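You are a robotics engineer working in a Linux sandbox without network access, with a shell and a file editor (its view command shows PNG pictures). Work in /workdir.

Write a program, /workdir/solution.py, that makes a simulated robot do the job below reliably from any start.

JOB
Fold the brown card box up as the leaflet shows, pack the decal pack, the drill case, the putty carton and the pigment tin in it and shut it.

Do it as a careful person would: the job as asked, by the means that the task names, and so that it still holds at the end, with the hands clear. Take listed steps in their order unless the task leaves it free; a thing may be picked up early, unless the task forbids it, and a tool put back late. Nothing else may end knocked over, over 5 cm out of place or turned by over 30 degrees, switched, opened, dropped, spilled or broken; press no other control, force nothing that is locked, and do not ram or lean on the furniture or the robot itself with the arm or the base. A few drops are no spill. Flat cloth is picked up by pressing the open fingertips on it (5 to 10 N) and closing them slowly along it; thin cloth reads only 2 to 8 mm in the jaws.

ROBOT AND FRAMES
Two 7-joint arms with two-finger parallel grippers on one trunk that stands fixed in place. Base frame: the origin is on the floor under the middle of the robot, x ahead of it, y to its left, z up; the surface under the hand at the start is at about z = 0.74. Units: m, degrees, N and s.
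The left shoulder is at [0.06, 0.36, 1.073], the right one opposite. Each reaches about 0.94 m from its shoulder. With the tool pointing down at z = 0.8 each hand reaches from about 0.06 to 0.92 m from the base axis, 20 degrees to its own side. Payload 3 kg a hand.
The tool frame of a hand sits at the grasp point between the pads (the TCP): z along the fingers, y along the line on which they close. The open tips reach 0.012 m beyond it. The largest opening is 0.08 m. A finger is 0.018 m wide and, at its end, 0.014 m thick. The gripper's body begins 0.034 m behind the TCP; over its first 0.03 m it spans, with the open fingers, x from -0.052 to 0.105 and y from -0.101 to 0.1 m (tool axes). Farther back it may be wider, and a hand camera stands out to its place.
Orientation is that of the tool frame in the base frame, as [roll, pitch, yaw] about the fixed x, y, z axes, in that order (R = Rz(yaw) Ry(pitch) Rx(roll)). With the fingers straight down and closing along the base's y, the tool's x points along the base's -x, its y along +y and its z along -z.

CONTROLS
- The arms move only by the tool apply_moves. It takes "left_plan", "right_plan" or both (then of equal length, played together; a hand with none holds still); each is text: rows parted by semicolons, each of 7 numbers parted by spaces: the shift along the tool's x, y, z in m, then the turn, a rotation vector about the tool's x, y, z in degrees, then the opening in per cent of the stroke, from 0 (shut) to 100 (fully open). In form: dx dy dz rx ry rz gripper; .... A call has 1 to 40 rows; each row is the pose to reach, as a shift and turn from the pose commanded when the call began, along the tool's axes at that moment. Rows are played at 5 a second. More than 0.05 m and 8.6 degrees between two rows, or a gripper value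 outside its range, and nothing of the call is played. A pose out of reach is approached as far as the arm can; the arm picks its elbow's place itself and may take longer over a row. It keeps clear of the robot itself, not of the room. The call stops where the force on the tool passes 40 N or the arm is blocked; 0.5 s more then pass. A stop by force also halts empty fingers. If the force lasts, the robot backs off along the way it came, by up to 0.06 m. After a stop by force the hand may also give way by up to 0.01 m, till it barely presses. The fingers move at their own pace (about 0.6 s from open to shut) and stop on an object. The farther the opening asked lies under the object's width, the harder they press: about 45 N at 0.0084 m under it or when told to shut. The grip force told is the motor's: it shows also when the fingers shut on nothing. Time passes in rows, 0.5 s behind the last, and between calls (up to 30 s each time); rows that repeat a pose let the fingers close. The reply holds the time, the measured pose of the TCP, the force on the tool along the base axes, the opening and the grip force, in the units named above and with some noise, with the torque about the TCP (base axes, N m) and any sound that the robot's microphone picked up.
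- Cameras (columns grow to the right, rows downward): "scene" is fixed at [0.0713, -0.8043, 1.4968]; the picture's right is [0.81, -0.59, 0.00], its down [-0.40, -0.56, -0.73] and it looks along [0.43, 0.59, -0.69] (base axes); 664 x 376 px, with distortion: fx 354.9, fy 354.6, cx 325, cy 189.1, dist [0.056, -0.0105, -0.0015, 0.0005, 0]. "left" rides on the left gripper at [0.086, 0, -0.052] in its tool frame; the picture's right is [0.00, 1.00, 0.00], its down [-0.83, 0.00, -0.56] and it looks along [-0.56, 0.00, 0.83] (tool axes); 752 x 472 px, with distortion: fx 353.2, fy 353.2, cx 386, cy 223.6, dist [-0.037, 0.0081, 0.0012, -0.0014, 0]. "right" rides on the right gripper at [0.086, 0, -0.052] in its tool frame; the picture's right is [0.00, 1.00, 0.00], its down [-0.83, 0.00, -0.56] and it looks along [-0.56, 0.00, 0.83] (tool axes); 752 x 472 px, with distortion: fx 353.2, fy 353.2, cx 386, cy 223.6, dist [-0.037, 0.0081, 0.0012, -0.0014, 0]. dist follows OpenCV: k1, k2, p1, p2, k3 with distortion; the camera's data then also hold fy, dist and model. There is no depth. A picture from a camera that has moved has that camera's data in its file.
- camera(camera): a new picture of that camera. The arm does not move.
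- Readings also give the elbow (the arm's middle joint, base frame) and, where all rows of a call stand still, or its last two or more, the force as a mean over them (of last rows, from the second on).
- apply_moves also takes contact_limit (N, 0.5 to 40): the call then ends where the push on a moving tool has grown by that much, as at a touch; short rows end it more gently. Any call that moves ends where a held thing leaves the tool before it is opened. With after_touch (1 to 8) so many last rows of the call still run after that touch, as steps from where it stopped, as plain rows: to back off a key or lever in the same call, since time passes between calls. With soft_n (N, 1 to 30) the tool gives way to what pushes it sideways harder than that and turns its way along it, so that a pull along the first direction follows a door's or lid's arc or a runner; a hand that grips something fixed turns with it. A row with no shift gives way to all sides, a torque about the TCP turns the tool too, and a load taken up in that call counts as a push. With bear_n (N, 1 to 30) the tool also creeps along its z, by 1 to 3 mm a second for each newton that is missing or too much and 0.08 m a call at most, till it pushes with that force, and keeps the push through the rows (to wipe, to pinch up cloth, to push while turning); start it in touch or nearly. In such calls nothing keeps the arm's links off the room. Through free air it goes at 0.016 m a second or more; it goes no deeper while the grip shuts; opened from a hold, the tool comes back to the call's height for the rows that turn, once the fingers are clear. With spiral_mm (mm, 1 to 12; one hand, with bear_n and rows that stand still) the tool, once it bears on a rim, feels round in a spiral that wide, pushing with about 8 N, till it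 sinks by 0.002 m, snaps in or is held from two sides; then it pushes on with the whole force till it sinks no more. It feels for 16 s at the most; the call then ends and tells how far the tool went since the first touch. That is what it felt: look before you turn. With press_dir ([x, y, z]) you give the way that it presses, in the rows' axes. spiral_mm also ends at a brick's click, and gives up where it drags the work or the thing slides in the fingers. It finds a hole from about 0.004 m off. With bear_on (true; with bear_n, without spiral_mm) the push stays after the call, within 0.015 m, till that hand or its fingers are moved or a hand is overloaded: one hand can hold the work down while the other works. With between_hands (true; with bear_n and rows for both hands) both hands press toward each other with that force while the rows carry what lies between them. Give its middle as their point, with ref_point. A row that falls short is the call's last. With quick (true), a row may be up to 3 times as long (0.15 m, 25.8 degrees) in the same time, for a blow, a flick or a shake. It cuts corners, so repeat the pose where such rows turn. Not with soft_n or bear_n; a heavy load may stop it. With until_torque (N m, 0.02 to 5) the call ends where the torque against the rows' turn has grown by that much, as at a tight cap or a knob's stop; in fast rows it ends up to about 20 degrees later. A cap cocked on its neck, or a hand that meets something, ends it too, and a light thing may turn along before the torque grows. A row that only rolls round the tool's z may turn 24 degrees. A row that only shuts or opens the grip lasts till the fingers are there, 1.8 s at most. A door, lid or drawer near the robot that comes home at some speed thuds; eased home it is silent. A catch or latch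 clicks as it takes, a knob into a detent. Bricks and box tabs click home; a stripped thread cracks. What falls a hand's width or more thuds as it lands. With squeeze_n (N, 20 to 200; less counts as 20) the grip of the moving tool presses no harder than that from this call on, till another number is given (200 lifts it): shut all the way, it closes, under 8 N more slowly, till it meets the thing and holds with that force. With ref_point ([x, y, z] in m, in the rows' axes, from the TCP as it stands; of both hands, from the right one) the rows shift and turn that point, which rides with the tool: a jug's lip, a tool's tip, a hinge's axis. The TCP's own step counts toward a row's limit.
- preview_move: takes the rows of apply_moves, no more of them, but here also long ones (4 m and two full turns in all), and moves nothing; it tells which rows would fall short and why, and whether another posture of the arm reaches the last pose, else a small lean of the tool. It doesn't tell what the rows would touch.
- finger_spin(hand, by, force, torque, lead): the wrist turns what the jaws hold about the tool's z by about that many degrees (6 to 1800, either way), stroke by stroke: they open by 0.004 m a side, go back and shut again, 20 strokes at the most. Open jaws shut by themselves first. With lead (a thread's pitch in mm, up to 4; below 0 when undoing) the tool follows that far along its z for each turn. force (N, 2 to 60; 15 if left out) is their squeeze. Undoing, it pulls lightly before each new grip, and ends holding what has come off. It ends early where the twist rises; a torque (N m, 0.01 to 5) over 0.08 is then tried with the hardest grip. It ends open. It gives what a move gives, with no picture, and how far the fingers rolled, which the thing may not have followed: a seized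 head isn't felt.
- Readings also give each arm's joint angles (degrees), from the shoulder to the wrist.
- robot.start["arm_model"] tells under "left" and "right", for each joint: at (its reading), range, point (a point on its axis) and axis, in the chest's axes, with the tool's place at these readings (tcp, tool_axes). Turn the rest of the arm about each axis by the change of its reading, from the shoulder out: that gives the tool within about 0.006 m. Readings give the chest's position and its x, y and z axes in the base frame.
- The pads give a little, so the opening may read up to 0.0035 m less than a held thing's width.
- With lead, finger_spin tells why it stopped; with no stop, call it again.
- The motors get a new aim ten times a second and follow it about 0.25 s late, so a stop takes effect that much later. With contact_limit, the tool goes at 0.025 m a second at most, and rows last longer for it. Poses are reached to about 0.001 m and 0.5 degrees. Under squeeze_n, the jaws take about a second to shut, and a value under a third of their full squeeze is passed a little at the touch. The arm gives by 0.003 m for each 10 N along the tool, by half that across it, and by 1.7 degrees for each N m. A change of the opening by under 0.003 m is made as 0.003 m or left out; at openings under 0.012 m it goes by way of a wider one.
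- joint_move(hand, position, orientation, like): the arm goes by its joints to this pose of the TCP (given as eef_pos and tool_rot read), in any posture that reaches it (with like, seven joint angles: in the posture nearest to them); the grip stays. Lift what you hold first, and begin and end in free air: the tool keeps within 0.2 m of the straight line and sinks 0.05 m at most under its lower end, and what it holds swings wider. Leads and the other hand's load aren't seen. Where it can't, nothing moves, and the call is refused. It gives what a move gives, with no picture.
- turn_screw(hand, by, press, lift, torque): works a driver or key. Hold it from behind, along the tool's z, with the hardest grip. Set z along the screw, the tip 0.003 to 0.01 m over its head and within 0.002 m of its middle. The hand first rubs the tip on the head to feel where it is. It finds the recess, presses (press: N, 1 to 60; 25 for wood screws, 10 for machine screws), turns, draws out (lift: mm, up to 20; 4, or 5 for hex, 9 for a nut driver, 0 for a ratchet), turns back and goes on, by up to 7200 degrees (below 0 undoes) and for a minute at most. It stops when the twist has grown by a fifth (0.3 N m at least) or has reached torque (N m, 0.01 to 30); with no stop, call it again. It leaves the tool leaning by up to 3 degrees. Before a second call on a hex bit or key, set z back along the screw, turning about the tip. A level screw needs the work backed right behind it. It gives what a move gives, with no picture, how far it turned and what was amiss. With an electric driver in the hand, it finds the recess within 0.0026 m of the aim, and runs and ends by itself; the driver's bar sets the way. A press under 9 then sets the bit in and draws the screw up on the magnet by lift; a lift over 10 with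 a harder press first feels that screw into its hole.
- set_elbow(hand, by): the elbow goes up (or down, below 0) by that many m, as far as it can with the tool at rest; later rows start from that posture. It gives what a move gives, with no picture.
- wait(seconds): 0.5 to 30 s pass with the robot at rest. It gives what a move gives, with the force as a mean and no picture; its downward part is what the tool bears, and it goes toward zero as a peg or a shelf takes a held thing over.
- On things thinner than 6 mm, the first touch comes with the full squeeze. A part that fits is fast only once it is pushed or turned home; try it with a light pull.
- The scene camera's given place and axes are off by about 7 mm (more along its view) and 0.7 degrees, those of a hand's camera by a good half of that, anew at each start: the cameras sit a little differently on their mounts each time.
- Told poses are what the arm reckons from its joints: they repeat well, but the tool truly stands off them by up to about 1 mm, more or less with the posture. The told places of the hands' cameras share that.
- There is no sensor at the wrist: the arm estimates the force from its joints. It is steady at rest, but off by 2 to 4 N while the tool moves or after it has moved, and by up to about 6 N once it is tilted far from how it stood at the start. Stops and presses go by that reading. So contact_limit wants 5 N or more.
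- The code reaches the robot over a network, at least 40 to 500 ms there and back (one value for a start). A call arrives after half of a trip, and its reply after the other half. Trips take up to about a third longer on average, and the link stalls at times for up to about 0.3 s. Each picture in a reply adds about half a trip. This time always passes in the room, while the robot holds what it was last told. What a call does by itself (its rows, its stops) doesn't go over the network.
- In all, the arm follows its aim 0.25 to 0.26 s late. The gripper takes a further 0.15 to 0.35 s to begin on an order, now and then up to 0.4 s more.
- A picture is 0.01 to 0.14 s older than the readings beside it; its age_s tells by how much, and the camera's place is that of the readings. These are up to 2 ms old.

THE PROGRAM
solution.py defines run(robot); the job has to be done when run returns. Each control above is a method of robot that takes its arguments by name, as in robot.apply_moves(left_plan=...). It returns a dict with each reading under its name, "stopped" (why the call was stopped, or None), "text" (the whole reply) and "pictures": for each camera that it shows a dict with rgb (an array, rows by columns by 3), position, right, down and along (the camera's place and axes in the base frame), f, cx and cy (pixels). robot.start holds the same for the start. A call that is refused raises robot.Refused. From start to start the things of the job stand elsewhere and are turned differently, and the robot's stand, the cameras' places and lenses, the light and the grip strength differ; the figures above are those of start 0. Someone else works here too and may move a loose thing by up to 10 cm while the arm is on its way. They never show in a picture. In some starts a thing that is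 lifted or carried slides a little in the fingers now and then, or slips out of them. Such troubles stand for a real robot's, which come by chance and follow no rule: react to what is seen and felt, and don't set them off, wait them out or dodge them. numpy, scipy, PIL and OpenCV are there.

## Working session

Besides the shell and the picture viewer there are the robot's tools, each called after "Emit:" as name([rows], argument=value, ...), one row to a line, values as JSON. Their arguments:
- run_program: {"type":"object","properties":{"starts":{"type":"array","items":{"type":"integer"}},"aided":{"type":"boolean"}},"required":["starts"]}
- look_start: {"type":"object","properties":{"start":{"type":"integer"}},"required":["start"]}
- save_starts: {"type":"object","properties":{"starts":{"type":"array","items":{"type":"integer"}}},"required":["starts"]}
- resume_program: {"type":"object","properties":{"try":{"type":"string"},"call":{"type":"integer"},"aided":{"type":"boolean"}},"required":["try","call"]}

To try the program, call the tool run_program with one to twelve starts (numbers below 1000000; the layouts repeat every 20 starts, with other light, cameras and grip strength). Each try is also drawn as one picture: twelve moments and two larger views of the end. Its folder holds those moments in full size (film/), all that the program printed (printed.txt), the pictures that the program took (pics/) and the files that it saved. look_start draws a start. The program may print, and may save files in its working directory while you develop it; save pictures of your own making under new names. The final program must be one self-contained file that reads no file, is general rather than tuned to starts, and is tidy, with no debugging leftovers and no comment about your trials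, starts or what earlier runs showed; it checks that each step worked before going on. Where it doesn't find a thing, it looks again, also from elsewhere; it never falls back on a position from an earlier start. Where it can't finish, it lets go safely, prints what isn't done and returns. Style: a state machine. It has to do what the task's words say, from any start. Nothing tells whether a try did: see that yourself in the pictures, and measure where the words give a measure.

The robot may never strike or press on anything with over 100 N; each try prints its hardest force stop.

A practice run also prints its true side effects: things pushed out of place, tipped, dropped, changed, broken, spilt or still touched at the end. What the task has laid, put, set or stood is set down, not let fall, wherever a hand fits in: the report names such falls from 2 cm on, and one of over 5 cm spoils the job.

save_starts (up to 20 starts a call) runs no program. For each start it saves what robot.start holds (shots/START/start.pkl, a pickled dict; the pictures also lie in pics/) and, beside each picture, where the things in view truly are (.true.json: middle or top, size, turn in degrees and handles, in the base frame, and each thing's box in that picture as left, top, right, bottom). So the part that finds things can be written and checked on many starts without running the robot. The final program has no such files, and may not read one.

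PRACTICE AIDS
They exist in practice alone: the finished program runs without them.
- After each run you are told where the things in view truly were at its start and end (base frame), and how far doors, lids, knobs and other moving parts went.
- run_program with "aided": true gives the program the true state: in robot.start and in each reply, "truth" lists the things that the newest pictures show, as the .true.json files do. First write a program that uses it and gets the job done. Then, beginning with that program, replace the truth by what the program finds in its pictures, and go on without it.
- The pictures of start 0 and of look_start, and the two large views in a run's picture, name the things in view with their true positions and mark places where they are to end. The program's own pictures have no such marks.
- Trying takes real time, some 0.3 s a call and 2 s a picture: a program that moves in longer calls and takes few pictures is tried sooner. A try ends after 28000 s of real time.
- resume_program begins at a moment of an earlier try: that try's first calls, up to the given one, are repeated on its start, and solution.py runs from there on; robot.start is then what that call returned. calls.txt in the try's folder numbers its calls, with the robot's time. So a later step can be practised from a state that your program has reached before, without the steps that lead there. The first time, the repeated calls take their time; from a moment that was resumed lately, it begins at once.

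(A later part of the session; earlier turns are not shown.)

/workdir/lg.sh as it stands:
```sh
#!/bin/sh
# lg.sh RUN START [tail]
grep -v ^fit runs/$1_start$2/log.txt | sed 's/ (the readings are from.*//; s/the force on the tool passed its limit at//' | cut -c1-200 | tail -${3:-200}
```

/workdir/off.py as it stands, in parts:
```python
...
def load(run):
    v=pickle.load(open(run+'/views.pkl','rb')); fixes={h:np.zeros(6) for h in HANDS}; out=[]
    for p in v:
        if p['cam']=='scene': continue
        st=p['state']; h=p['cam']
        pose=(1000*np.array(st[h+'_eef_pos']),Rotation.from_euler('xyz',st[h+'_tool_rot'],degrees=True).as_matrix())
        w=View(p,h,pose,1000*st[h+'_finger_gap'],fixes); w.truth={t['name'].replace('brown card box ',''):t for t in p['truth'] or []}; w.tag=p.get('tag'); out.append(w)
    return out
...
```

```bash
cd /workdir && ./lg.sh 070 21 400 | grep -v "^#.* \(over\|held\|beside\|lag\)" | cut -c1-170 | head -150
```

```text
#3 3s blank 0.96 l[-275 -344 460] g80 F[-1 1 -2] r[-98 14 460] g80 F[3 -1 0] | box [-2.9 -0.4 0.6] 
#6 12s seen l[5 -190 170] g80 F[-1 -1 0] r[43 70 190] g80 F[2 0 0] | box [1. 0.4 0.3] 
#11 20s seen l[0 -141 5] g80 F[-3 2 26] r[41 71 190] g80 F[1 0 0]
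== fold [('side wall', 1)]
#15 30s ear up l[-1 -143 5] g80 F[-3 -3 28] r[110 60 44] g80 F[0 2 0] | box [-1.3 -1.6 0.8] 
#17 36s wall up r[70 108 50] g80 F[2 0 0]
#27 54s fold r[40 70 190] g80 F[2 -1 0]
== fold [('side wall', 1)]
#31 64s ear up r[112 65 52] g80 F[10 14 21] eb+=59
#33 70s wall up r[71 108 50] g80 F[3 0 2] | box [-1.2 0.5 0.4] 
#43 87s fold r[40 69 190] g80 F[1 0 2]
== fold [('side wall', 1)]
#47 97s ear up r[111 61 45] g80 F[2 1 1] eb+=65
#49 103s wall up r[71 109 51] g80 F[2 0 2] S+=8 eb+=62 | box [-2.6 0.5 0.9] 
#59 121s fold r[40 71 190] g80 F[2 -1 -1]
== fold [('side wall', 1)]
#63 131s ear up r[110 60 44] g80 F[1 0 1] eb+=63
#65 137s wall up r[70 108 51] g80 F[3 2 0] S+=7 eb+=60
#75 154s fold r[40 69 191] g80 F[1 1 0] S+=60 F=-0 B=0
== fold [('side wall', 1)]
#84 171s fold r[40 70 189] g80 F[1 -2 0] S+=90 eb+=-22 ef+=-25
#87 181s handle l[92 0 28] g3 F[0 0 0] r[124 149 229] g80 F[3 0 1] L=0 | box [1.1 -2. -0.1] 
#88 186s slid l[92 0 28] g3 F[0 -1 1]
   >> 89 ['left hand out of reach, approached as far as the arm can: row 4 (row 4: the arm would meet the other arm; short by 0.017 m and 0.0']
!! a move ended early (out of reach)
#89 188s trouble l[92 -1 93] g30 F[0 -1 0]
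== back_off [('side wall', -1)]
   >> 90 ['left hand out of reach, approached as far as the arm can: row 4 (row 4: the arm would meet the other arm; short by 0.006 m and 0.0']
   >> 91 ['left hand out of reach, approached as far as the arm can: row 4 (row 4: the arm would meet the other arm; short by 0.007 m and 0.0']
   >> 92 ['left hand out of reach, approached as far as the arm can: row 1 (row 1: the arm would meet the other arm; short by 0.029 m and 1.0']
#94 195s find_box l[89 -8 97] g80 F[0 0 0] r[-14 90 210] g80 F[3 -1 0]
#99 203s hold l[0 -140 5] g80 F[-3 1 26] r[-39 70 190] g80 F[2 1 1]
== fold [('side wall', -1)]
#103 212s ear up r[-112 66 51] g80 F[2 9 14] eb-=56
#105 218s wall up r[-70 108 51] g80 F[1 1 -1] eb-=22 | box [0.6 -1.1 -0. ] 
#115 236s fold r[-40 70 190] g80 F[2 -1 0]
== fold [('side wall', -1)]
#119 246s ear up r[-109 60 45] g80 F[0 1 0] eb-=66
#121 252s wall up r[-71 108 51] g80 F[2 2 1] S-=4 eb-=64 | box [3.6 0.5 -1.1] 
#131 270s fold r[-40 69 190] g80 F[2 1 0]
== fold [('side wall', -1)]
#135 280s ear up r[-110 61 45] g80 F[1 -1 1] eb-=64
#137 286s wall up l[0 -141 4] g80 F[-1 1 26] r[-70 109 51] g80 F[1 4 0] S-=5 eb-=61
#147 304s fold r[-40 71 190] g80 F[1 0 0]
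== fold [('side wall', -1)]
#151 313s ear up r[-110 59 44] g80 F[1 1 2] eb-=65
#153 320s wall up r[-71 107 51] g80 F[1 2 3] S-=6 eb-=62
#163 337s fold r[-40 70 190] g80 F[2 0 0]
== fold [('side wall', -1)]
#167 347s ear up r[-109 60 45] g80 F[1 1 2] eb-=63
#169 353s wall up r[-70 107 51] g80 F[1 2 0] S-=9 eb-=61
#179 371s fold r[-40 69 190] g80 F[1 0 2] S-=85 eb-=-4 ef-=-9
== fold [('back ear', -1)]
#181 383s pinched r[-87 40 20] g16 F[1 1 1] S-=89 eb-=162
#184 388s fold r[-40 70 190] g80 F[2 1 2] S-=86 eb-=94
#187 397s handle l[-61 -549 228] g80 F[0 -1 0] r[-92 1 27] g3 F[1 1 0] S-=90 | box [-0.5 -3. -0.2] 
#188 399s slid r[-92 1 28] g3 F[2 1 0]
#192 404s find_box l[1 -190 169] g80 F[0 -2 0] r[40 70 190] g80 F[1 0 1] S-=86
#197 411s hold l[-1 -141 4] g80 F[-4 4 26] r[40 70 190] g80 F[2 -1 -1]
== fold [('back ear', 1)]
#199 426s pinched r[87 40 21] g15 F[1 2 2] S+=88 eb+=163
#202 429s fold r[41 70 190] g80 F[2 0 1] eb+=94
#205 432s hold l[40 -70 190] g80 F[-2 -1 0] r[-2 189 170] g80 F[1 1 0] | box [1.7 -3.3 0. ] 
#209 438s hold l[39 -70 191] g80 F[-1 1 0] r[1 196 5] g80 F[-2 -1 24]
== fold [('front ear', 1)]
#211 450s pinched l[87 -40 20] g14 F[-1 -1 1] ef+=164
#214 453s fold l[40 -70 189] g80 F[-1 -1 1] S+=86 ef+=94
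== fold [('front ear', -1)]
#216 466s pinched l[-87 -41 20] g15 F[1 0 1] ef-=163
#219 470s fold l[-40 -71 190] g80 F[-1 -1 1] ef-=94
   >> 220 ['stopped in row 2 (right hand):  40 N
!! a move ended early (stopped in row 2 (right hand):  40 N
#220 472s trouble l[-18 -70 190] g80 F[-1 -2 0] r[2 196 6] g80 F[2 1 0]
== back_off [('front wall', 0)]
#225 478s find_box l[0 -71 191] g80 F[-1 0 0] r[0 190 170] g80 F[0 1 1]
#228 488s handle l[-81 -527 229] g80 F[-1 0 0] r[93 1 29] g3 F[0 1 1] S+=90 | box [1.3 -0.2 -0. ] 
#229 490s slid r[93 1 29] g3 F[3 2 1]
#233 495s find_box l[1 -69 189] g80 F[0 -1 0] r[0 191 170] g80 F[2 0 1]
#237 500s hold r[0 196 5] g80 F[-3 1 25]
== fold [('front wall', 0)]
#241 510s lifted l[-1 -127 37] g80 F[0 -12 4] r[0 200 5] g80 F[0 8 24] T=22 I=18 | box [-0.4 3.1 -0.2] 
   >> 242 ['stopped in row 25 (right hand):  40 N
!! a move ended early (stopped in row 25 (right hand):  40 N
#242 516s trouble l[0 -125 19] g6 F[0 -2 2] r[-1 200 5] g80 F[1 0 3] F=7 T=59 I=11 | box [-2.3 4.4 0.2] 
== back_off [('front wall', 0)]
#249 529s find_box l[0 -70 191] g80 F[-1 0 0] r[0 190 170] g80 F[2 1 0] F=-1 T=32 I=4 | box [-2.4 28.8 0.1] 
#253 535s hold l[0 -71 190] g80 F[-1 0 -1] r[0 196 5] g80 F[-3 1 24]
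== fold [('front wall', 0)]
#257 544s lifted l[1 -124 37] g80 F[-1 -2 0] F=2 T=34 B=2 | box [-0.1 0. -0. ] 4
#258 550s gripped l[0 -126 19] g3 F[-1 -3 2] F=4 T=72 I=13 B=-0
#261 560s rolled l[1 -18 54] g50 F[2 0 11] S-=89 F=88 T=87
#264 565s fold l[0 -72 190] g80 F[-1 -1 0] F=48 T=48 I=5
#267 575s handle l[-82 -501 229] g80 F[-1 0 1] r[93 1 28] g3 F[1 1 0] S-=86 | box [1.1 -1.1 0.2] 
#268 577s slid r[93 1 28] g3 F[2 2 3]
#272 582s find_box l[0 -70 190] g80 F[-1 -1 1] r[0 190 170] g80 F[1 0 1]
#276 587s hold r[-1 196 5] g80 F[-2 1 28]
== fold [('inner wall', 0)]
#277 594s down l[1 -60 16] g42 F[-1 2 4] ef-=92 F=90 T=98 I=47
#278 597s shut l[1 -68 17] g9 F[2 -4 8] ef+=90 ef-=90 T=70 I=110
#279 599s more l[1 -68 17] g9 F[4 -8 15] T=74 I=106
   >> 280 ['heard: click, click']
#280 601s more l[1 -68 16] g9 F[4 -8 19] T=80 I=101
#283 606s fold l[0 -70 190] g80 F[-1 -1 -1]
#284 611s tray l[0 -68 36] g10 F[-2 -1 1]
untwist right [  70   13  -83  145   13   30 -122] [  -6    1   -9  144  -12   31 -104]
#287 617s grip r[-1 250 159] g80 F[0 1 1] S-=89
== fold [('wing', 1)]
untwist right [  74   31  -85  143   40   38 -141] [  -5    1  -10  145  -14   30 -103]
#295 638s fold r[0 250 159] g80 F[2 1 0]
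== fold [('wing', -1)]
#302 656s fold r[1 250 160] g80 F[2 2 0]
== fold [('flap', 0)]
#308 671s fold l[0 -69 36] g10 F[-1 0 1] r[-1 250 160] g78 F[2 0 3] fl=52 | box [-0.1 -0. 0.1] 
== fold [('back wall', 0)]
#319 695s find_box l[-1 -59 189] g80 F[0 -1 -1] r[0 352 126] g80 F[2 2 -2] L=0 | box [0.3 0. -0.1] 
== pick [('decal pack', 0)]
#325 707s grip decal pack l[-91 -304 16] g38 F[-1 0 2] r[-87 -6 459] g80 F[1 1 1]
#328 713s put l[-40 -11 130] g38 F[-2 0 0] B=41
#329 715s set l[-40 -11 11] g38 F[-1 -1 2]
#331 718s put l[-40 -11 140] g48 F[-1 -1 0]
decal pack [-38.5 -10.8  11. ] 0.5 0
== pick [('drill case', 0)]
#334 725s grip drill case l[-17 -284 16] g35 F[-2 -1 1]
#337 730s put l[42 -12 129] g35 F[0 -1 0]
#338 732s set l[42 -13 12] g35 F[-1 0 2]
#340 735s put l[42 -14 140] g43 F[-1 -1 -1]
drill case [ 43.2 -13.3  11. ] 0.5 0
== pick [('pigment tin', 0)]
#343 742s grip pigment tin l[17 -363 18] g37 F[0 0 1]
#346 746s put l[39 36 131] g37 F[-1 -1 0]
#347 749s set l[39 35 13] g37 F[-1 0 1]
#349 752s put l[38 36 139] g46 F[0 -1 0]
pigment tin [39.4 35.9 12. ] 46.43512128788612 0
== pick [('putty carton', 0)]
#352 758s grip putty carton l[-153 -275 18] g25 F[-1 -1 2]
   >> 353 ['stopped in row 4 (left hand): the held thing left the tool; the commanded pose is now the measured one']
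!! a move ended early (stopped in row 4 (left hand): the held thing left the tool)
#353 759s trouble l[-153 -275 97] g0 F[-1 -1 -1]
== back_off [('putty carton', 0)]
#357 765s find_box l[0 -61 190] g80 F[-1 -1 0] r[0 353 126] g80 F[0 1 0]
== pick [('putty carton', 0)]
#360 771s grip putty carton l[-152 -275 18] g25 F[-1 -1 2]
#363 776s put l[-25 42 131] g25 F[-1 0 0]
#364 779s set l[-27 42 13] g25 F[0 -1 2] S-=92 eb-=88 B=38 | box [-5.2 0.8 0.8] 
#366 781s put l[-26 42 139] g33 F[-1 -1 0]
putty carton [-20.5  41.5  12. ] -0.423503518542816 0
== shut [('lid', 0)]
#368 784s shut l[0 -60 190] g80 F[-2 0 0]
#369 788s steady l[0 -70 56] g50 F[3 -3 14] r[0 248 69] g80 F[1 2 1]
#370 792s 132 r[-2 61 76] g80 F[2 2 1] eb-=90 B=90 L=40
```

```bash
cd /workdir && ./lg.sh 070 33 400 | cut -c1-170 | head -42; echo ------; ./lg.sh 070 38 400 | cut -c1-170 | head -48
```

```text
#3 3s blank 0.98 l[-50 -273 460] g80 F[1 0 0] r[-19 127 460] g80 F[-1 -1 0] | box [-1.2 3.4 -0.4] 
#6 13s seen l[2 -193 170] g80 F[0 -2 1] r[43 67 190] g80 F[0 0 1] | box [0.7 0.4 -0.1] 
#11 23s seen l[-1 -141 5] g80 F[-4 3 25] r[40 70 190] g80 F[2 -1 0]
== fold [('side wall', 1)]
#13 29s lag 0.5 table 0.6 r[117 101 2] g80 F[3 -1 10]
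#15 35s ear up l[-1 -143 5] g80 F[-3 -1 26] r[111 65 51] g80 F[7 16 19] eb+=57 | box [0.3 -1.9 -0.2] 
#16 38s beside r[114 109 20] g80 F[1 0 1] eb+=26
#17 42s wall up r[70 108 51] g80 F[1 0 0] | box [-1.7 -1.7 0.4] 
#20 50s over r[24 25 38] g80 F[2 0 1]
#21 51s over r[20 25 33] g80 F[1 0 2]
#22 53s over r[17 26 29] g80 F[1 0 2]
#23 54s over r[15 26 24] g80 F[1 0 2]
#24 59s held
#27 64s fold r[39 70 189] g80 F[1 -1 -1]
== fold [('side wall', 1)]
#29 70s lag -0.0 table 0.7 r[117 101 2] g80 F[3 -1 14]
#31 76s ear up r[111 61 45] g80 F[3 2 0] eb+=64
#32 80s beside r[114 108 20] g80 F[1 0 1] eb+=31
#33 83s wall up r[72 109 50] g80 F[2 1 0] S+=8 eb+=61 | box [-2. -0.8 0.8] 
#36 92s over l[-4 -142 5] g79 F[-8 -2 25] r[28 24 42] g80 F[14 2 14] S+=105 eb+=31 B=-7 | box [-16. -5.5 5.2] 2
#37 93s over r[25 25 38] g80 F[15 2 16] | box [-20. -7.3 6.8] 2
#38 95s over r[21 25 32] g80 F[13 2 13] S+=100 B=-4 L=3 | box [-25.7 -9.7 8.8] 1
#39 96s over r[19 25 26] g80 F[11 3 9] S+=94 B=-0 L=0 | box [-29.3 -12.5 10.3] 
#40 101s held
#43 105s fold r[41 70 190] g80 F[0 -1 -1] S+=58
== fold [('side wall', 1)]
#45 112s over r[25 24 39] g80 F[6 1 2] S+=132 eb+=1 | box [-4.2 -1.8 1.6] 
#46 117s held
#49 121s fold r[41 70 190] g80 F[0 -1 -1] S+=77 eb+=12
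== fold [('side wall', 1)]
#51 128s over r[26 25 38] g80 F[8 -1 2] S+=137 eb+=-1 ef+=-2
#52 130s over r[23 25 36] g80 F[12 -1 8] S+=141 eb+=-7 ef+=-7
#53 131s over r[20 25 34] g80 F[15 -2 14] S+=145 eb+=-17 ef+=-16
#54 132s over r[19 25 31] g80 F[16 -1 19] S+=148 eb+=-27 ef+=-26
#55 138s held r[17 25 28] g80 F[9 -1 9] S+=156 eb+=-54 ef+=-54 | box [-1.3 0.3 0.4] 
#58 141s fold r[40 70 190] g80 F[0 0 -1] S+=91 eb+=-21 ef+=-24
#61 151s handle l[-15 -328 230] g80 F[0 -1 0] r[92 1 27] g2 F[0 1 0] | box [0.4 -1.2 0.3] 
#62 154s slid r[91 1 27] g2 F[0 -1 0]
#66 159s find_box l[-1 -189 170] g80 F[-1 -2 -1] r[-40 70 190] g80 F[-1 0 0]
#71 168s hold l[0 -143 6] g80 F[0 3 26]
== fold [('side wall', -1)]
#73 174s lag -0.5 table 0.9 r[-117 99 3] g80 F[4 -2 9]
------
#3 2s blank 0.90 l[337 -238 460] g80 F[0 -2 -1] r[105 87 460] g80 F[2 -2 -2] | box [3.7 -1. 0.4] 
   >> 4 ['left hand out of reach, approached as far as the arm can: row 15 (row 15: the arm is stretched; short by 0.011 m and 3.0 degrees)']
#6 12s seen l[66 -84 211] g80 F[0 0 0] r[-3 191 171] g80 F[0 -2 0] | box [1. -0.6 0.1] 
   >> 9 ['left hand out of reach, approached as far as the arm can: row 1 (row 1: the arm is stretched; short by 0.01 m and 3.0 degrees)']
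#10 18s seen l[63 -80 206] g80 F[1 0 -1] r[2 141 5] g80 F[-1 -3 23] | box [2.2 -0.3 -0.1] 
== fold [('side wall', 1)]
#12 23s lag 0.1 table 1.9 l[116 -100 4] g80 F[3 0 8]
#14 28s ear up l[110 -68 52] g80 F[8 -13 14] ef+=57 | box [0.5 0.8 -0.5] 
#15 31s beside l[113 -108 20] g80 F[0 -1 -1] ef+=26
#16 34s wall up l[70 -108 51] g80 F[1 -1 -1] r[1 143 5] g80 F[-2 -1 23] ef+=22
#19 41s over l[23 -25 39] g80 F[1 0 0]
#20 42s over l[19 -25 34] g80 F[1 1 0]
#21 43s over l[17 -25 29] g80 F[1 0 0]
#22 44s over l[14 -25 24] g80 F[1 0 -1]
#23 49s held
   >> 25 ['left hand out of reach, approached as far as the arm can: row 3 (row 3: the arm is stretched; short by 0.021 m and 1.0 degrees)']
#26 52s fold l[46 -64 171] g80 F[1 -1 -1]
== fold [('side wall', 1)]
#28 57s lag -0.0 table 1.6 l[115 -100 3] g80 F[3 0 6]
#30 62s ear up l[110 -61 45] g80 F[2 -2 1] ef+=64
#31 65s beside l[113 -108 21] g80 F[0 -1 -1] ef+=30
#32 68s wall up l[70 -108 51] g80 F[1 -2 0] ef+=61 | box [-3.7 0.7 -1.1] 
#35 75s over l[23 -25 39] g80 F[0 -1 -1] S+=3 ef+=31
#36 76s over l[20 -24 33] g80 F[1 0 0]
#37 77s over l[17 -25 29] g80 F[2 0 1]
#38 78s over l[15 -24 24] g80 F[1 -1 0]
#39 83s held
   >> 41 ['left hand out of reach, approached as far as the arm can: row 3 (row 3: the arm is stretched; short by 0.02 m and 1.0 degrees)']
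#42 86s fold l[46 -62 172] g80 F[1 -1 0]
== fold [('side wall', 1)]
#44 91s lag -0.5 table 1.8 l[116 -100 4] g80 F[3 0 8]
#46 96s ear up l[110 -60 45] g80 F[1 -1 -1] ef+=62
#47 99s beside l[113 -107 20] g80 F[0 0 1] ef+=32
#48 102s wall up l[70 -108 50] g80 F[1 0 -1] ef+=60
#51 109s over l[26 -25 42] g80 F[12 -3 8] r[-2 143 5] g79 F[-6 1 22] S+=103 ef+=32 F=-7 T=4 | box [-18.5 6.9 -6.2] 2
#52 110s over l[23 -26 38] g80 F[12 -2 10] | box [-22.7 8.2 -7.7] 2
#53 111s over l[19 -26 32] g80 F[11 -3 7] S+=98 F=-3 | box [-27.3 11. -9.7] 1
#54 112s over l[17 -26 26] g80 F[8 -3 6] S+=94 F=-0 T=1 | box [-30.9 13. -11. ] 
#55 117s held
   >> 57 ['left hand out of reach, approached as far as the arm can: row 3 (row 3: the arm is stretched; short by 0.031 m and 2.0 degrees)']
#58 120s fold l[49 -59 162] g80 F[1 0 -1] S+=57
== fold [('side wall', 1)]
   >> 59 ['left hand out of reach, approached as far as the arm can: row 12 (row 12: the arm is stretched; short by 0.008 m and 1.0 degrees)']
!! a move ended early (out of reach)
#59 124s trouble l[67 -25 45] g80 F[2 0 -1] S+=72
== back_off [('side wall', 1)]
   >> 61 ['stopped in row 5 (right hand):  40 N
!! a move ended early (stopped in row 5 (right hand):  40 N
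```

```bash
cd /workdir && ls runs | tail -22; for r in runs/06[6789]_* runs/070_*; do echo $r; grep -E "ear up|wall up" $r/log.txt | sed 's/^#[0-9]* [0-9]*s //' | cut -c1-110 | head -8; done 2>/dev/null | head -90
```

```text
063_start38
064_start22
065_start20
065_start21
065_start23
065_start38
066_start21
066_start38
067_start21
067_start38
068_start20
068_start21
068_start23
068_start33
068_start38
069_start20
069_start21
069_start33
069_start38
070_start21
070_start33
070_start38
runs/066_start21
runs/066_start38
runs/067_start21
runs/067_start38
runs/068_start20
runs/068_start21
runs/068_start23
runs/068_start33
runs/068_start38
runs/069_start20
ear up r[-110 80 39] g80 F[-1 1 -1] eb-=36
wall up l[1 -141 6] g80 F[-1 0 26] r[-87 92 41] g80 F[-10 2 -1] S-=15 eb-=36 I=2 | box [8.4 -1.8 -1.7] 5
ear up r[-110 81 39] g80 F[0 0 -2] eb-=39
wall up r[-87 92 40] g80 F[-8 0 -1] S-=25 eb-=41 | box [4.7 1.4 -1.4] 2
ear up l[-1 -142 6] g80 F[-5 1 30] r[111 80 39] g80 F[4 6 1] eb+=37
wall up r[87 91 38] g80 F[8 0 -2] S+=20 eb+=35 | box [-6.8 -2. 2.1] 3
ear up r[110 80 39] g80 F[0 0 -2] eb+=38
wall up l[-1 -143 6] g80 F[-5 3 24] r[86 91 39] g80 F[6 -1 -2] S+=26 eb+=36 | box [-3.9 -2.3 1.3] 3
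runs/069_start21
ear up r[-110 79 39] g80 F[3 0 2] eb-=13
wall up l[1 -143 5] g80 F[0 -2 26] r[-88 91 41] g80 F[-8 1 -1] S-=13 eb-=30 T=2 I=2 | box [8.9 -0.1 -2. ] 6
ear up r[-110 80 39] g80 F[1 -1 -2] S-=3 eb-=40
wall up r[-87 91 40] g80 F[-4 0 0] S-=24 eb-=41 | box [5.6 -0.2 -1.7] 2
ear up l[-1 -144 5] g80 F[-2 0 26] r[112 80 39] g80 F[3 5 2] eb+=37 | box [-0.6 -2. 0. ] 
wall up r[88 90 39] g80 F[7 4 0] S+=14 eb+=38 T=2 | box [-8. -3.4 2.3] 4
ear up r[110 79 39] g80 F[2 1 1] eb+=41
wall up l[-1 -141 5] g80 F[-6 1 25] r[88 91 38] g80 F[10 3 -1] S+=13 eb+=36 T=2 | box [-8. -2.2 2.5] 5
runs/069_start33
ear up r[111 82 38] g80 F[2 3 0] eb+=36 | box [-0.4 -0.9 -0.1] 
wall up l[-3 -142 5] g80 F[-3 1 23] r[87 93 38] g80 F[8 2 -2] S+=10 eb+=30 T=2 I=2 | box [-9.1 -3.1 2.6] 5
ear up r[110 81 38] g80 F[3 0 -2] eb+=38
wall up r[86 93 38] g80 F[8 3 -2] S+=12 eb+=36 T=2 | box [-8.4 -2.9 2.9] 5
ear up r[111 79 39] g80 F[1 1 -2] eb+=41
wall up r[88 91 39] g80 F[9 2 -3] S+=9 eb+=30 T=2 | box [-8.8 -2.6 3. ] 6
ear up r[110 79 38] g80 F[1 1 -2] eb+=42
wall up r[87 92 38] g80 F[7 3 -1] S+=11 eb+=35 T=2 | box [-8.4 -2.4 2.9] 5
runs/069_start38
ear up l[111 -82 40] g80 F[4 -5 1] ef+=37
wall up l[87 -92 38] g80 F[7 -4 -2] r[0 144 5] g79 F[-5 -2 21] S+=7 ef+=25 B=2 L=4 | box [-9. 4.2 -3.4] 6
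ear up l[110 -80 39] g80 F[2 -2 -2] ef+=37
wall up l[87 -93 38] g80 F[8 -3 -2] S+=9 ef+=28 B=2 L=4 | box [-8.8 2.4 -3.1] 6
ear up l[111 -80 39] g80 F[0 -1 -2] ef+=38
wall up l[88 -92 39] g80 F[8 -1 -2] S+=9 ef+=26 B=2 L=5 | box [-8.2 2. -2.9] 7
ear up l[110 -80 40] g80 F[0 -2 -1] ef+=38
wall up l[88 -91 39] g80 F[8 0 -2] r[-2 143 5] g80 F[-5 -4 25] S+=13 ef+=29 L=4 | box [-7.1 3. -2.3] 5
runs/070_start21
ear up l[-1 -143 5] g80 F[-3 -3 28] r[110 60 44] g80 F[0 2 0] | box [-1.3 -1.6 0.8] 
wall up r[70 108 50] g80 F[2 0 0]
ear up r[112 65 52] g80 F[10 14 21] eb+=59
wall up r[71 108 50] g80 F[3 0 2] | box [-1.2 0.5 0.4] 
ear up r[111 61 45] g80 F[2 1 1] eb+=65
wall up r[71 109 51] g80 F[2 0 2] S+=8 eb+=62 | box [-2.6 0.5 0.9] 
ear up r[110 60 44] g80 F[1 0 1] eb+=63
wall up r[70 108 51] g80 F[3 2 0] S+=7 eb+=60
runs/070_start33
ear up l[-1 -143 5] g80 F[-3 -1 26] r[111 65 51] g80 F[7 16 19] eb+=57 | box [0.3 -1.9 -0.2] 
wall up r[70 108 51] g80 F[1 0 0] | box [-1.7 -1.7 0.4] 
ear up r[111 61 45] g80 F[3 2 0] eb+=64
wall up r[72 109 50] g80 F[2 1 0] S+=8 eb+=61 | box [-2. -0.8 0.8] 
ear up r[-110 59 44] g80 F[1 0 -1] eb-=6 | box [1.3 -1.1 -0.3] 
wall up r[-71 107 50] g80 F[-1 -1 0]
ear up r[-111 60 46] g80 F[-2 1 2] eb-=65
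wall up l[1 -142 5] g80 F[2 -1 26] r[-70 107 51] g80 F[-1 1 0] S-=8 eb-=64 | box [3.6 0.8 -1. ] 
runs/070_start38
ear up l[110 -68 52] g80 F[8 -13 14] ef+=57 | box [0.5 0.8 -0.5] 
wall up l[70 -108 51] g80 F[1 -1 -1] r[1 143 5] g80 F[-2 -1 23] ef+=22
ear up l[110 -61 45] g80 F[2 -2 1] ef+=64
wall up l[70 -108 51] g80 F[1 -2 0] ef+=61 | box [-3.7 0.7 -1.1] 
ear up l[110 -60 45] g80 F[1 -1 -1] ef+=62
wall up l[70 -108 50] g80 F[1 0 -1] ef+=60
```

```bash
cd /workdir && grep -n "def lift\|def raise_side\|def side_wall\|def hold" -A24 src_066/c_fold.py | cut -c1-190 | sed -n 1,95p; for r in 066_start21 067_start21 068_start33; do echo $r; grep -v ^fit runs/$r/log.txt | cut -c1-150 | sed -n 3,16p; done
```

```text
25:    def hold(self, hand, out=145, force=27):
26-        """Sets both open fingertips on the card and bears on it."""
27-        idle, height = self.arms.force(hand)[2], 3 - 0.38 * force
28-        self.move(**{hand: [self.hover(hand, z, out, step=step) for z, step in ((22, 45), (6, 8), (2, 1.4), (height, 3))]})
29-        for _ in range(3):
30-            missing = force - (self.arms.force(hand)[2] - idle)
31-            if abs(missing) < 4:
32-                return
33-            height -= np.clip(0.38 * missing, -4, 3)
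34-            self.move(**{hand: [self.hover(hand, height, out, step=1.5)]})
35-        raise Trouble("the %s hand does not bear on the card" % hand)
36-
37-    def let_go(self, hand, height=70):
38-        rise = height - self.box.from_base(self.arms.aim[hand][0])[2] + 12
39-        return [self.arms.shifted(hand, (0, 0, 16), step=8), self.arms.shifted(hand, (0, 0, max(rise, 16)))]
40-
41-    def slide(self, hand, side, path, camera):
42-        """Grips a side wall that stands and takes the card through these frames by it."""
43-        def at(frame, height, gap, **how):
44-            return frame.way((side * 92, 0, height), (0, camera), gap=gap, **how)
45-
46-        self.move(**{hand: [at(self.box, 100, 50), at(self.box, 28, 50, step=25), at(self.box, 28, 0, rest=2)]}, squeeze_n=40)
47-        self.note('handle')
48-        if not 1.0 < self.arms.gap(hand) < 6:
49-            raise Trouble("the side wall is not in the fingers")
--
112:    def side_wall(self, hand, side):
113-        """Folds a side wall far over, so that it springs back to upright."""
114-        end = end_of(hand, self.box.yaw)
115-        at = self.pad((side * 91.5, -25 * end), (side, 0), (0, end))
116-        low = self.raise_edge(hand, at, 53)
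117-        self.move(**{hand: [at(49, low, step=5)] + [self.swing(at, 53, a) for a in (16, 23, 32, 41, 50, 60, 70, 80, 90, 102, 114, 125)]
118-                     + [at(-29, 30, 14), at(-35, 23, 14), at(-38, 15, 14)]})
119-        self.arms.wait(4.5)
120-        self.note('held')
121-        self.move(**{hand: [at(-30, 30, 14), at(-12, 42, 12), at(16, 42, 6), at(16, 80)]})
122-
123-    def ear(self, hand, side):
124-        """Sweeps an ear round with the inner finger and pinches it toward its side wall."""
125-        end = OUTWARD[hand]
126-
127-        def at(x, y, z, gap, **how):
128-            return self.box.way((side * x, end * y, z), (0, end), gap=gap, **how)
129-
130-        def on_ear(angle, z, off=1.5, **how):
131-            out = np.array([side * cos(min(angle + 8, 90)), end * sin(min(angle + 8, 90))])
132-            corner = (side * (91.5 - 46 * sin(angle) + off * cos(angle)), end * (68.3 + 46 * cos(angle) + off * sin(angle)), z)
133-            return self.box.way(corner, out, out * np.interp(angle, (50, 90), (5, 0)),
134-                                14 * side * end * np.array([-out[1], out[0]]) - 9 * out, gap=0, **how)
135-
136-        ways = [on_ear(0, 80, 17), on_ear(0, 15, 15), on_ear(0, 15, step=7)]
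066_start21
#6 12s close right 1 l[5 -165 170] g80 F[-1 0 0] r[53 70 191] g80 F[2 0 0] | box [0.9 0.2 0.3] 
#10 18s held l[-1 -137 5] g80 F[0 -10 25]
#12 24s lag -0.4 table 1.0 r[113 -26 3] g80 F[0 1 10]
#13 26s pressed pad 0.2 -0.4 r[105 -26 2] g80 F[14 2 20]
#14 30s raised back 4.1 r[102 -26 19] g68 F[16 0 16] S+=36 | box [-0.4 0.6 0.6] 
#15 31s loose r[111 -26 5] g80 F[2 1 -1] S+=13
#17 41s held l[-2 -135 4] g80 F[-2 -5 23] r[18 -26 30] g80 F[8 0 17] S+=152 eb+=-40 ef+=-39 | box [-2.1 1.5 1. ] 
#19 42s right side r[68 -26 82] g80 F[1 0 -2] S+=86 eb+=-16 ef+=-16
place side wall 470 -280 186
   >> 20 ['left hand out of reach, approached as far as the arm can: row 6 (row 6: the arm would meet the other arm; short by 0.015 m and 0.0']
a move ended early (out of reach)
#20 45s trouble l[0 -138 156] g80 F[-1 -1 -1] | box [0.8 -0.5 -0. ] 
067_start21
068_start33
#11 22s seen l[-1 -160 5] g80 F[-3 2 30] r[40 69 189] g80 F[1 0 1]
== fold [('side wall', 1)]
#13 28s lag 0.1 table 0.9 r[112 0 3] g80 F[1 1 11]
#15 32s pressed pad 0.1 0.7 r[106 0 2] g78 F[11 2 20]
#16 36s raised back -2.4 r[103 0 18] g58 F[-5 0 7] | box [-0. -0.6 0. ] 
#17 38s loose r[110 1 4] g80 F[1 0 1]
#19 48s held r[14 0 25] g80 F[2 0 0] | box [-1.2 -0.5 0.4] 
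#22 52s fold r[40 70 190] g80 F[0 0 -1]
== fold [('side wall', 1)]
#24 58s lag 0.7 table 0.7 r[113 -1 2] g80 F[1 -1 11]
#26 62s pressed pad -0.4 0.8 r[105 0 2] g77 F[10 1 20]
#27 66s raised back 4.2 r[109 0 18] g59 F[9 0 13] S+=31
#28 68s loose r[111 -1 3] g80 F[0 0 1] S+=10
#30 78s held l[-1 -161 5] g80 F[-3 -1 30] r[17 -1 30] g80 F[9 1 16] S+=151 eb+=-38 ef+=-38 | box [-2. -0.8 0.7] grep: runs/067_start21/log.txt: No such file or directory
```

```bash
cd /workdir && cat kin.py mock.py | cut -c1-220
```

```text
import numpy as np
from scipy.spatial.transform import Rotation as Rot
A=[0,0,0,0.0825,-0.0825,0,0.088]; D=[0.333,0,0.316,0,0.384,0,0]; AL=np.radians([0,-90,90,90,-90,90,90])
LO=np.array([-164,-99,-164,6,-164,-33,-209.]); HI=np.array([164,99,164,174,164,179,119.])
def std(h,r):
    s=1 if h=='right' else -1
    return np.radians([s*r[0],r[1],s*r[2],-r[3],s*r[4],180-r[5],s*r[6]+45])
SG={h:np.array([s,1,s,-1,s,-1,s]) for h,s in(('right',1),('left',-1))}
def frames(h,r):
    q=std(h,r); T=np.eye(4); T[:3,3]=(0.06,-0.36 if h=='right' else 0.36,0.74); out=[]
    for i in range(7):
        c,s,ca,sa=np.cos(q[i]),np.sin(q[i]),np.cos(AL[i]),np.sin(AL[i])
        T=T@np.array([[c,-s,0,A[i]],[s*ca,c*ca,-sa,-sa*D[i]],[s*sa,c*sa,ca,ca*D[i]],[0,0,0,1]]); out.append(T)
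    c=s=np.sqrt(.5)
    out.append(T@np.array([[-c,-s,0,0],[s,-c,0,0],[0,0,1,0.207],[0,0,0,1]]))
    return out
def fk(h,r):
    T=frames(h,r)[-1]; return T[:3,3],T[:3,:3]
def logm(R):
    w=np.array([R[2,1]-R[1,2],R[0,2]-R[2,0],R[1,0]-R[0,1]])/2; s=np.linalg.norm(w); c=(np.trace(R)-1)/2
    if s<1e-9: return w
    return w*np.arctan2(s,c)/s
REST=np.array([0,0,0,110,0,70,-45.])
def ik(h,p,R,r0,it=40,pull=0.15):
    r=np.array(r0,float)
    for k in range(it):
        F=frames(h,r); T=F[-1]
        e=np.r_[p-T[:3,3],0.3*logm(R@T[:3,:3].T)]
        if k>3 and np.linalg.norm(e)<1e-4: break
        Z=np.array([f[:3,2] for f in F[:7]]); O=np.array([f[:3,3] for f in F[:7]])
        J=np.vstack([np.cross(Z,T[:3,3]-O).T,0.3*Z.T])*SG[h]
        u=(2*r-LO-HI)/(HI-LO)
        grad=-pull*(u**7*3+0.1*np.radians(r-REST)*np.array([0,0,1,0,1,0,0])) if k<it-15 else np.zeros(7)
        free=np.ones(7)
        for _ in range(3):
            Jf=J*free; Ji=Jf.T@np.linalg.inv(Jf@Jf.T+1e-5*np.eye(6))
            dq=Ji@e+free*(grad-Ji@(Jf@grad))
            bad=((r>=HI-1e-6)&(dq>0))|((r<=LO+1e-6)&(dq<0))
            if not bad.any(): break
            free[bad]=0
        m=np.abs(dq).max()
        if m>0.25: dq*=0.25/m
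        r=np.clip(r+np.degrees(dq),LO,HI)
    p1,R1=fk(h,r)
    return r,np.linalg.norm(np.r_[p-p1,0.3*logm(R@R1.T)])
def seg(a,b,r,n): return [(*(np.array(a)+(np.array(b)-np.array(a))*t),r) for t in np.linspace(0,1,n)]
LINK={2:seg((0,0,-.22),(0,0,-.07),.06,4)+[(0.0825,0.04,0,.06)],3:seg((0,0,-.05),(0,0,.05),.06,3)+seg((-.0825,.03,0),(-.0825,.1,0),.058,2),
      4:seg((0,0,-.26),(0,0,-.2),.058,2)+seg((0,.05,-.19),(0,.08,-.13),.04,2)+seg((0,.085,-.10),(0,.085,-.03),.03,3)+[(0,.075,0,.054)],
      5:seg((0,0,-.0),(0,0,.012),.046,2)+[(0.044,0,0,.046)]+seg((.088,-.02,0),(.088,.04,0),.044,3),
      6:seg((0,0,.05),(0,0,.075),.044,2)}
def hand(gap=0.):
    s=[]
    for z in(-.054,-.075,-.093): s+=seg((0,-.081,z),(0,.081,z),.021,10)
    s+=[(-.038,0,-.056,.017),(-.038,0,-.068,.017),(.091,0,-.063,.019)]+seg((.03,0,-.09),(.075,0,-.072),.008,4)
    s+=[(0,-.07,-.135,.022),(0,-.05,-.14,.024),(0,.07,-.115,.012)]
    for q in(-1,1): s+=[(0,q*(gap/2+.007),.004,.009),(0,q*(gap/2+.011),-.008,.009),(0,q*(gap/2+.016),-.022,.011)]
    return s
def spheres(h,r,gap=0.):
    F=frames(h,r); out=[]; tag=[]
    for i,s in list(LINK.items())+[(7,hand(gap))]:
        s=np.array(s); out.append(np.c_[s[:,:3]@F[i][:3,:3].T+F[i][:3,3],s[:,3]]); tag+=[(i,k) for k in range(len(s))]
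    return np.vstack(out),tag
def clearance(rl,rr,gl=0,gr=0):
    a,ta=spheres('left',rl,gl); b,tb=spheres('right',rr,gr)
    d=np.linalg.norm(a[:,None,:3]-b[None,:,:3],axis=2)-a[:,3,None]-b[None,:,3]
    i,j=np.unravel_index(d.argmin(),d.shape); return d[i,j],ta[i],tb[j]
import sys,pickle,numpy as np,kin
from scipy.spatial.transform import Rotation as Rot
class Mock:
    class Refused(Exception): pass
    def __init__(s,start,box=None,quiet=False):
        d=pickle.load(open(f'shots/{start}/start.pkl','rb')); s.d=d; s.quiet=quiet
        s.truth=[t for t in pickle.load(open('layouts.pkl','rb'))[start].values() if not t['name'].startswith('brown card box ')]
        if box:
            for t in s.truth:
                if t['name']=='brown card box': t['centre']=[box[0]/1000,box[1]/1000,.741]; t['yaw']=box[2]
        s.q={h:np.array(d[h+'_joint angles']) for h in('left','right')}
        s.p={h:(np.array(d[h+'_eef_pos']),Rot.from_euler('xyz',d[h+'_tool_rot'],degrees=True).as_matrix()) for h in s.q}
        s.g={h:.08 for h in s.q}; s.open=dict(s.g); s.t=0; s.n=0; s.log=[]; s.cloud=[]; s.S={h:kin.spheres(h,s.q[h],.08) for h in s.q}
        s.start=s.reply(); s.start['pictures']=d['pictures']
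    def reply(s):
        r=dict(stopped=None,text='',time_s=s.t,truth=s.truth)
        for h in s.q:
            r[h+'_eef_pos']=s.p[h][0]; r[h+'_tool_rot']=Rot.from_matrix(s.p[h][1]).as_euler('xyz',degrees=True)
            z=(s.p[h][0]+.012*s.p[h][1][:,2])[2]*1000-740
            r[h+'_finger_gap']=s.g[h] or (s.open[h]-.013 if s.open[h]>.037 and z>15.5 and z<18.5 and s.t>250 else .009 if z>33 else .003); r[h+'_ft_force']=np.array([0,0,max(0,3-z)/.38]); r[h+'_joint angles']=s.q[h]; r[h
        return r
    def camera(s,camera):
        s.t+=.3; s.n+=1; p,R=s.p[camera]; pic=dict(s.d['pictures'][camera])
        pic.update(position=p+R@[.086,0,-.052],right=R@[0,1,0],down=R@[-.83,0,-.56],along=R@[-.56,0,.83])
        return dict(pictures={camera:pic},truth=s.truth,text='')
    def wait(s,seconds): s.t+=seconds+.3; s.n+=1; return s.reply()
    def apply_moves(s,**a):
        s.n+=1
        rows={h:np.array([[float(v) for v in r.split()] for r in a[h+'_plan'].split(';')]) for h in s.q if h+'_plan' in a}
        p0=dict(s.p); n=len(next(iter(rows.values()))); err=0; hh=lk=9; lim=99
        for i in range(n):
            for h in rows:
                r=rows[h][i]; p=p0[h][0]+p0[h][1]@r[:3]; R=p0[h][1]@Rot.from_rotvec(r[3:6],degrees=True).as_matrix()
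                assert np.linalg.norm(p-s.p[h][0])<.0501 and Rot.from_matrix(R.T@s.p[h][1]).magnitude()<np.radians(8.6)
                s.p[h]=(p,R); s.g[h]=r[6]*.0008; s.open[h]=s.g[h] or s.open[h]
                s.q[h],e=kin.ik(h,p,R,s.q[h],it=20); err=max(err,e); s.S[h]=kin.spheres(h,s.q[h],s.g[h]); s.cloud.append((s.n,s.S[h][0]))
                lim=min(lim,(s.q[h]-kin.LO).min(),(kin.HI-s.q[h]).min())
            (A,ta),(B,tb)=s.S['left'],s.S['right']
            d=np.linalg.norm(A[:,None,:3]-B[None,:,:3],axis=2)-A[:,3,None]-B[None,:,3]
            ha=np.array([t[0]>=6 for t in ta]); hb=np.array([t[0]>=6 for t in tb]); m=ha[:,None]&hb[None]
            hh=min(hh,d[m].min()); lk=min(lk,d[~m].min())
        s.t+=n*.2+.8
        s.log.append((s.n,n,err*1000,hh*1000,lk*1000,lim))
        return s.reply()
def play(start,box,quiet=False):
    import off,glob
    vs=off.load(sorted(glob.glob('runs/063_start%d'%(start+20))+glob.glob('runs/015_start%d'%start))[-1])
    top=[v for v in vs if v.tag and 'survey' in v.tag] or vs[:2]
    table=off.Table(top+off.start_views(start,vs[0].fixes),off.true_frame([v for v in top if v.hand=='right'][0]))
    m=Mock(start,box,quiet); g={}; exec(open('solution.py').read(),g); g['MOCK']=table; m.tags=[]
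    g['Spy'].show=lambda s,tag,*a,**k: m.tags.append((s.n,m.t,tag)); g['Spy'].save=lambda s:0
    g['Folder'].pad_off=lambda *a:(0,0); g['Arms'].untwist=lambda *a:0
    g['run'](m); return m
if __name__=='__main__':
    m=play(int(sys.argv[1]),[float(a) for a in sys.argv[2:5]] if len(sys.argv)>4 else None)
    o=[];last=0
    for n,t,tag in m.tags:
        L=np.array([l for l in m.log if last<l[0]<=n] or [(0,0,0,99,99,99)]); last=n
        bad=('ik%.0f '%L[:,2].max())*bool(L[:,2].max()>2)+('h%.0f '%L[:,3].min())*bool(L[:,3].min()<25)+('l%.0f '%L[:,4].min())*bool(L[:,4].min()<25)
        if bad: o.append('#%d %s: %s'%(n,tag,bad))
    print(sys.argv[1],round(m.t),'; '.join(o)[:700]); pickle.dump(m.cloud,open('cloud.pkl','wb'))
```

```bash
cd /workdir && python -c "
import pickle,numpy as np
L=pickle.load(open('layouts.pkl','rb'))
for s in sorted(L):
    t=L[s]['brown card box']; x,y=1000*np.array(t['centre'][:2]); b=L[s]
    print(s,int(x),int(y),int(t['yaw'])%360,'L',int(np.hypot(x-60,y-360)),'R',int(np.hypot(x-60,y+360)), [k for k in b if not k.startswith('brown') and k not in ('decal pack','drill case','putty carton','pigment tin')][:6])
" | cut -c1-150; grep -n "def raise_edge" -A22 src_066/c_fold.py | cut -c1-200
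```

```text
0 416 -226 166 L 685 R 380 ['box leaflet', 'folded blue t-shirt']
1 464 -259 207 L 739 R 416 ['supplies board', 'folded blue t-shirt']
2 481 -178 160 L 683 R 458 ['box leaflet', 'supplies board']
3 437 -297 352 L 757 R 382 ['folded blue t-shirt', 'box leaflet']
4 448 -187 165 L 670 R 424 ['box leaflet', 'supplies board']
5 502 -159 161 L 681 R 485 ['box leaflet', 'supplies board']
6 510 -171 182 L 696 R 488 ['supplies board', 'box leaflet']
7 478 -149 192 L 658 R 468 []
8 523 -211 200 L 735 R 486 ['supplies board', 'box leaflet', 'folded blue t-shirt']
9 402 -30 204 L 518 R 475 ['box leaflet', 'folded blue t-shirt', 'supplies board']
10 436 -179 182 L 657 R 417 ['supplies board', 'folded blue t-shirt', 'box leaflet']
11 358 -60 184 L 514 R 422 ['folded blue t-shirt', 'supplies board']
12 593 -223 163 L 789 R 550 ['supplies board']
13 528 -108 184 L 661 R 531 ['supplies board', 'box leaflet']
14 549 -284 191 L 808 R 494 ['supplies board']
15 457 -275 172 L 748 R 405 ['supplies board']
16 445 -175 152 L 659 R 427 ['folded blue t-shirt', 'supplies board']
17 479 -196 190 L 696 R 449 ['box leaflet', 'supplies board', 'folded blue t-shirt']
18 689 -217 145 L 853 R 645 ['supplies board']
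19 419 -207 166 L 671 R 390 ['supplies board']
65:    def raise_edge(self, hand, at, length):
66-        """Holds the card down with the inner finger and lifts a flat panel by its edge, till it keeps a bend.
67-
68-        Gives the height to ask for that has the pad clear of the table.
69-        """
70-        def pad_off(s, z):
71-            (point, axes), way = self.arms.pose(hand), at(s, z)
72-            edge = np.array([0, np.sign(out @ axes[:, 1]), 0])
73-            return point + axes @ (edge * self.arms.gap(hand) / 2 + (0, 0, 12)) - way.point - way.axes @ (edge * 40 + (0, 0, 12))
74-
75-        out, beside = unit(at(1, 0).point - at(0, 0).point), length + 8
76-        self.move(**{hand: [at(beside, 85), at(beside, 16), at(beside, 4, 3, step=6)]})
77-        lag, idle = pad_off(beside, 4)[2], self.arms.force(hand)[2]
78-        self.move(**{hand: [at(beside, -2.8 - lag, 3, step=1.8)]})
79-        table = max(pad_off(beside, 0)[2], -0.8)
80-        self.note('lag %.1f table %.1f' % (lag, table))
81-        if table > 2.6:
82-            raise Trouble("the pad came down on something")
83-        clear = table + 0.6 - lag
84-        low = clear - 7
85-        self.move(**{hand: [at(beside, clear), at(length - 3, clear, step=2.8), at(length - 3, low, 0.8, step=2.4)]})
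86-        self.note('pressed pad %.1f %.1f' % (pad_off(length, table) @ out, pad_off(length, table)[2]))
87-        edge = length + np.clip(pad_off(length, table) @ out + 0.5, -3, 3)
```

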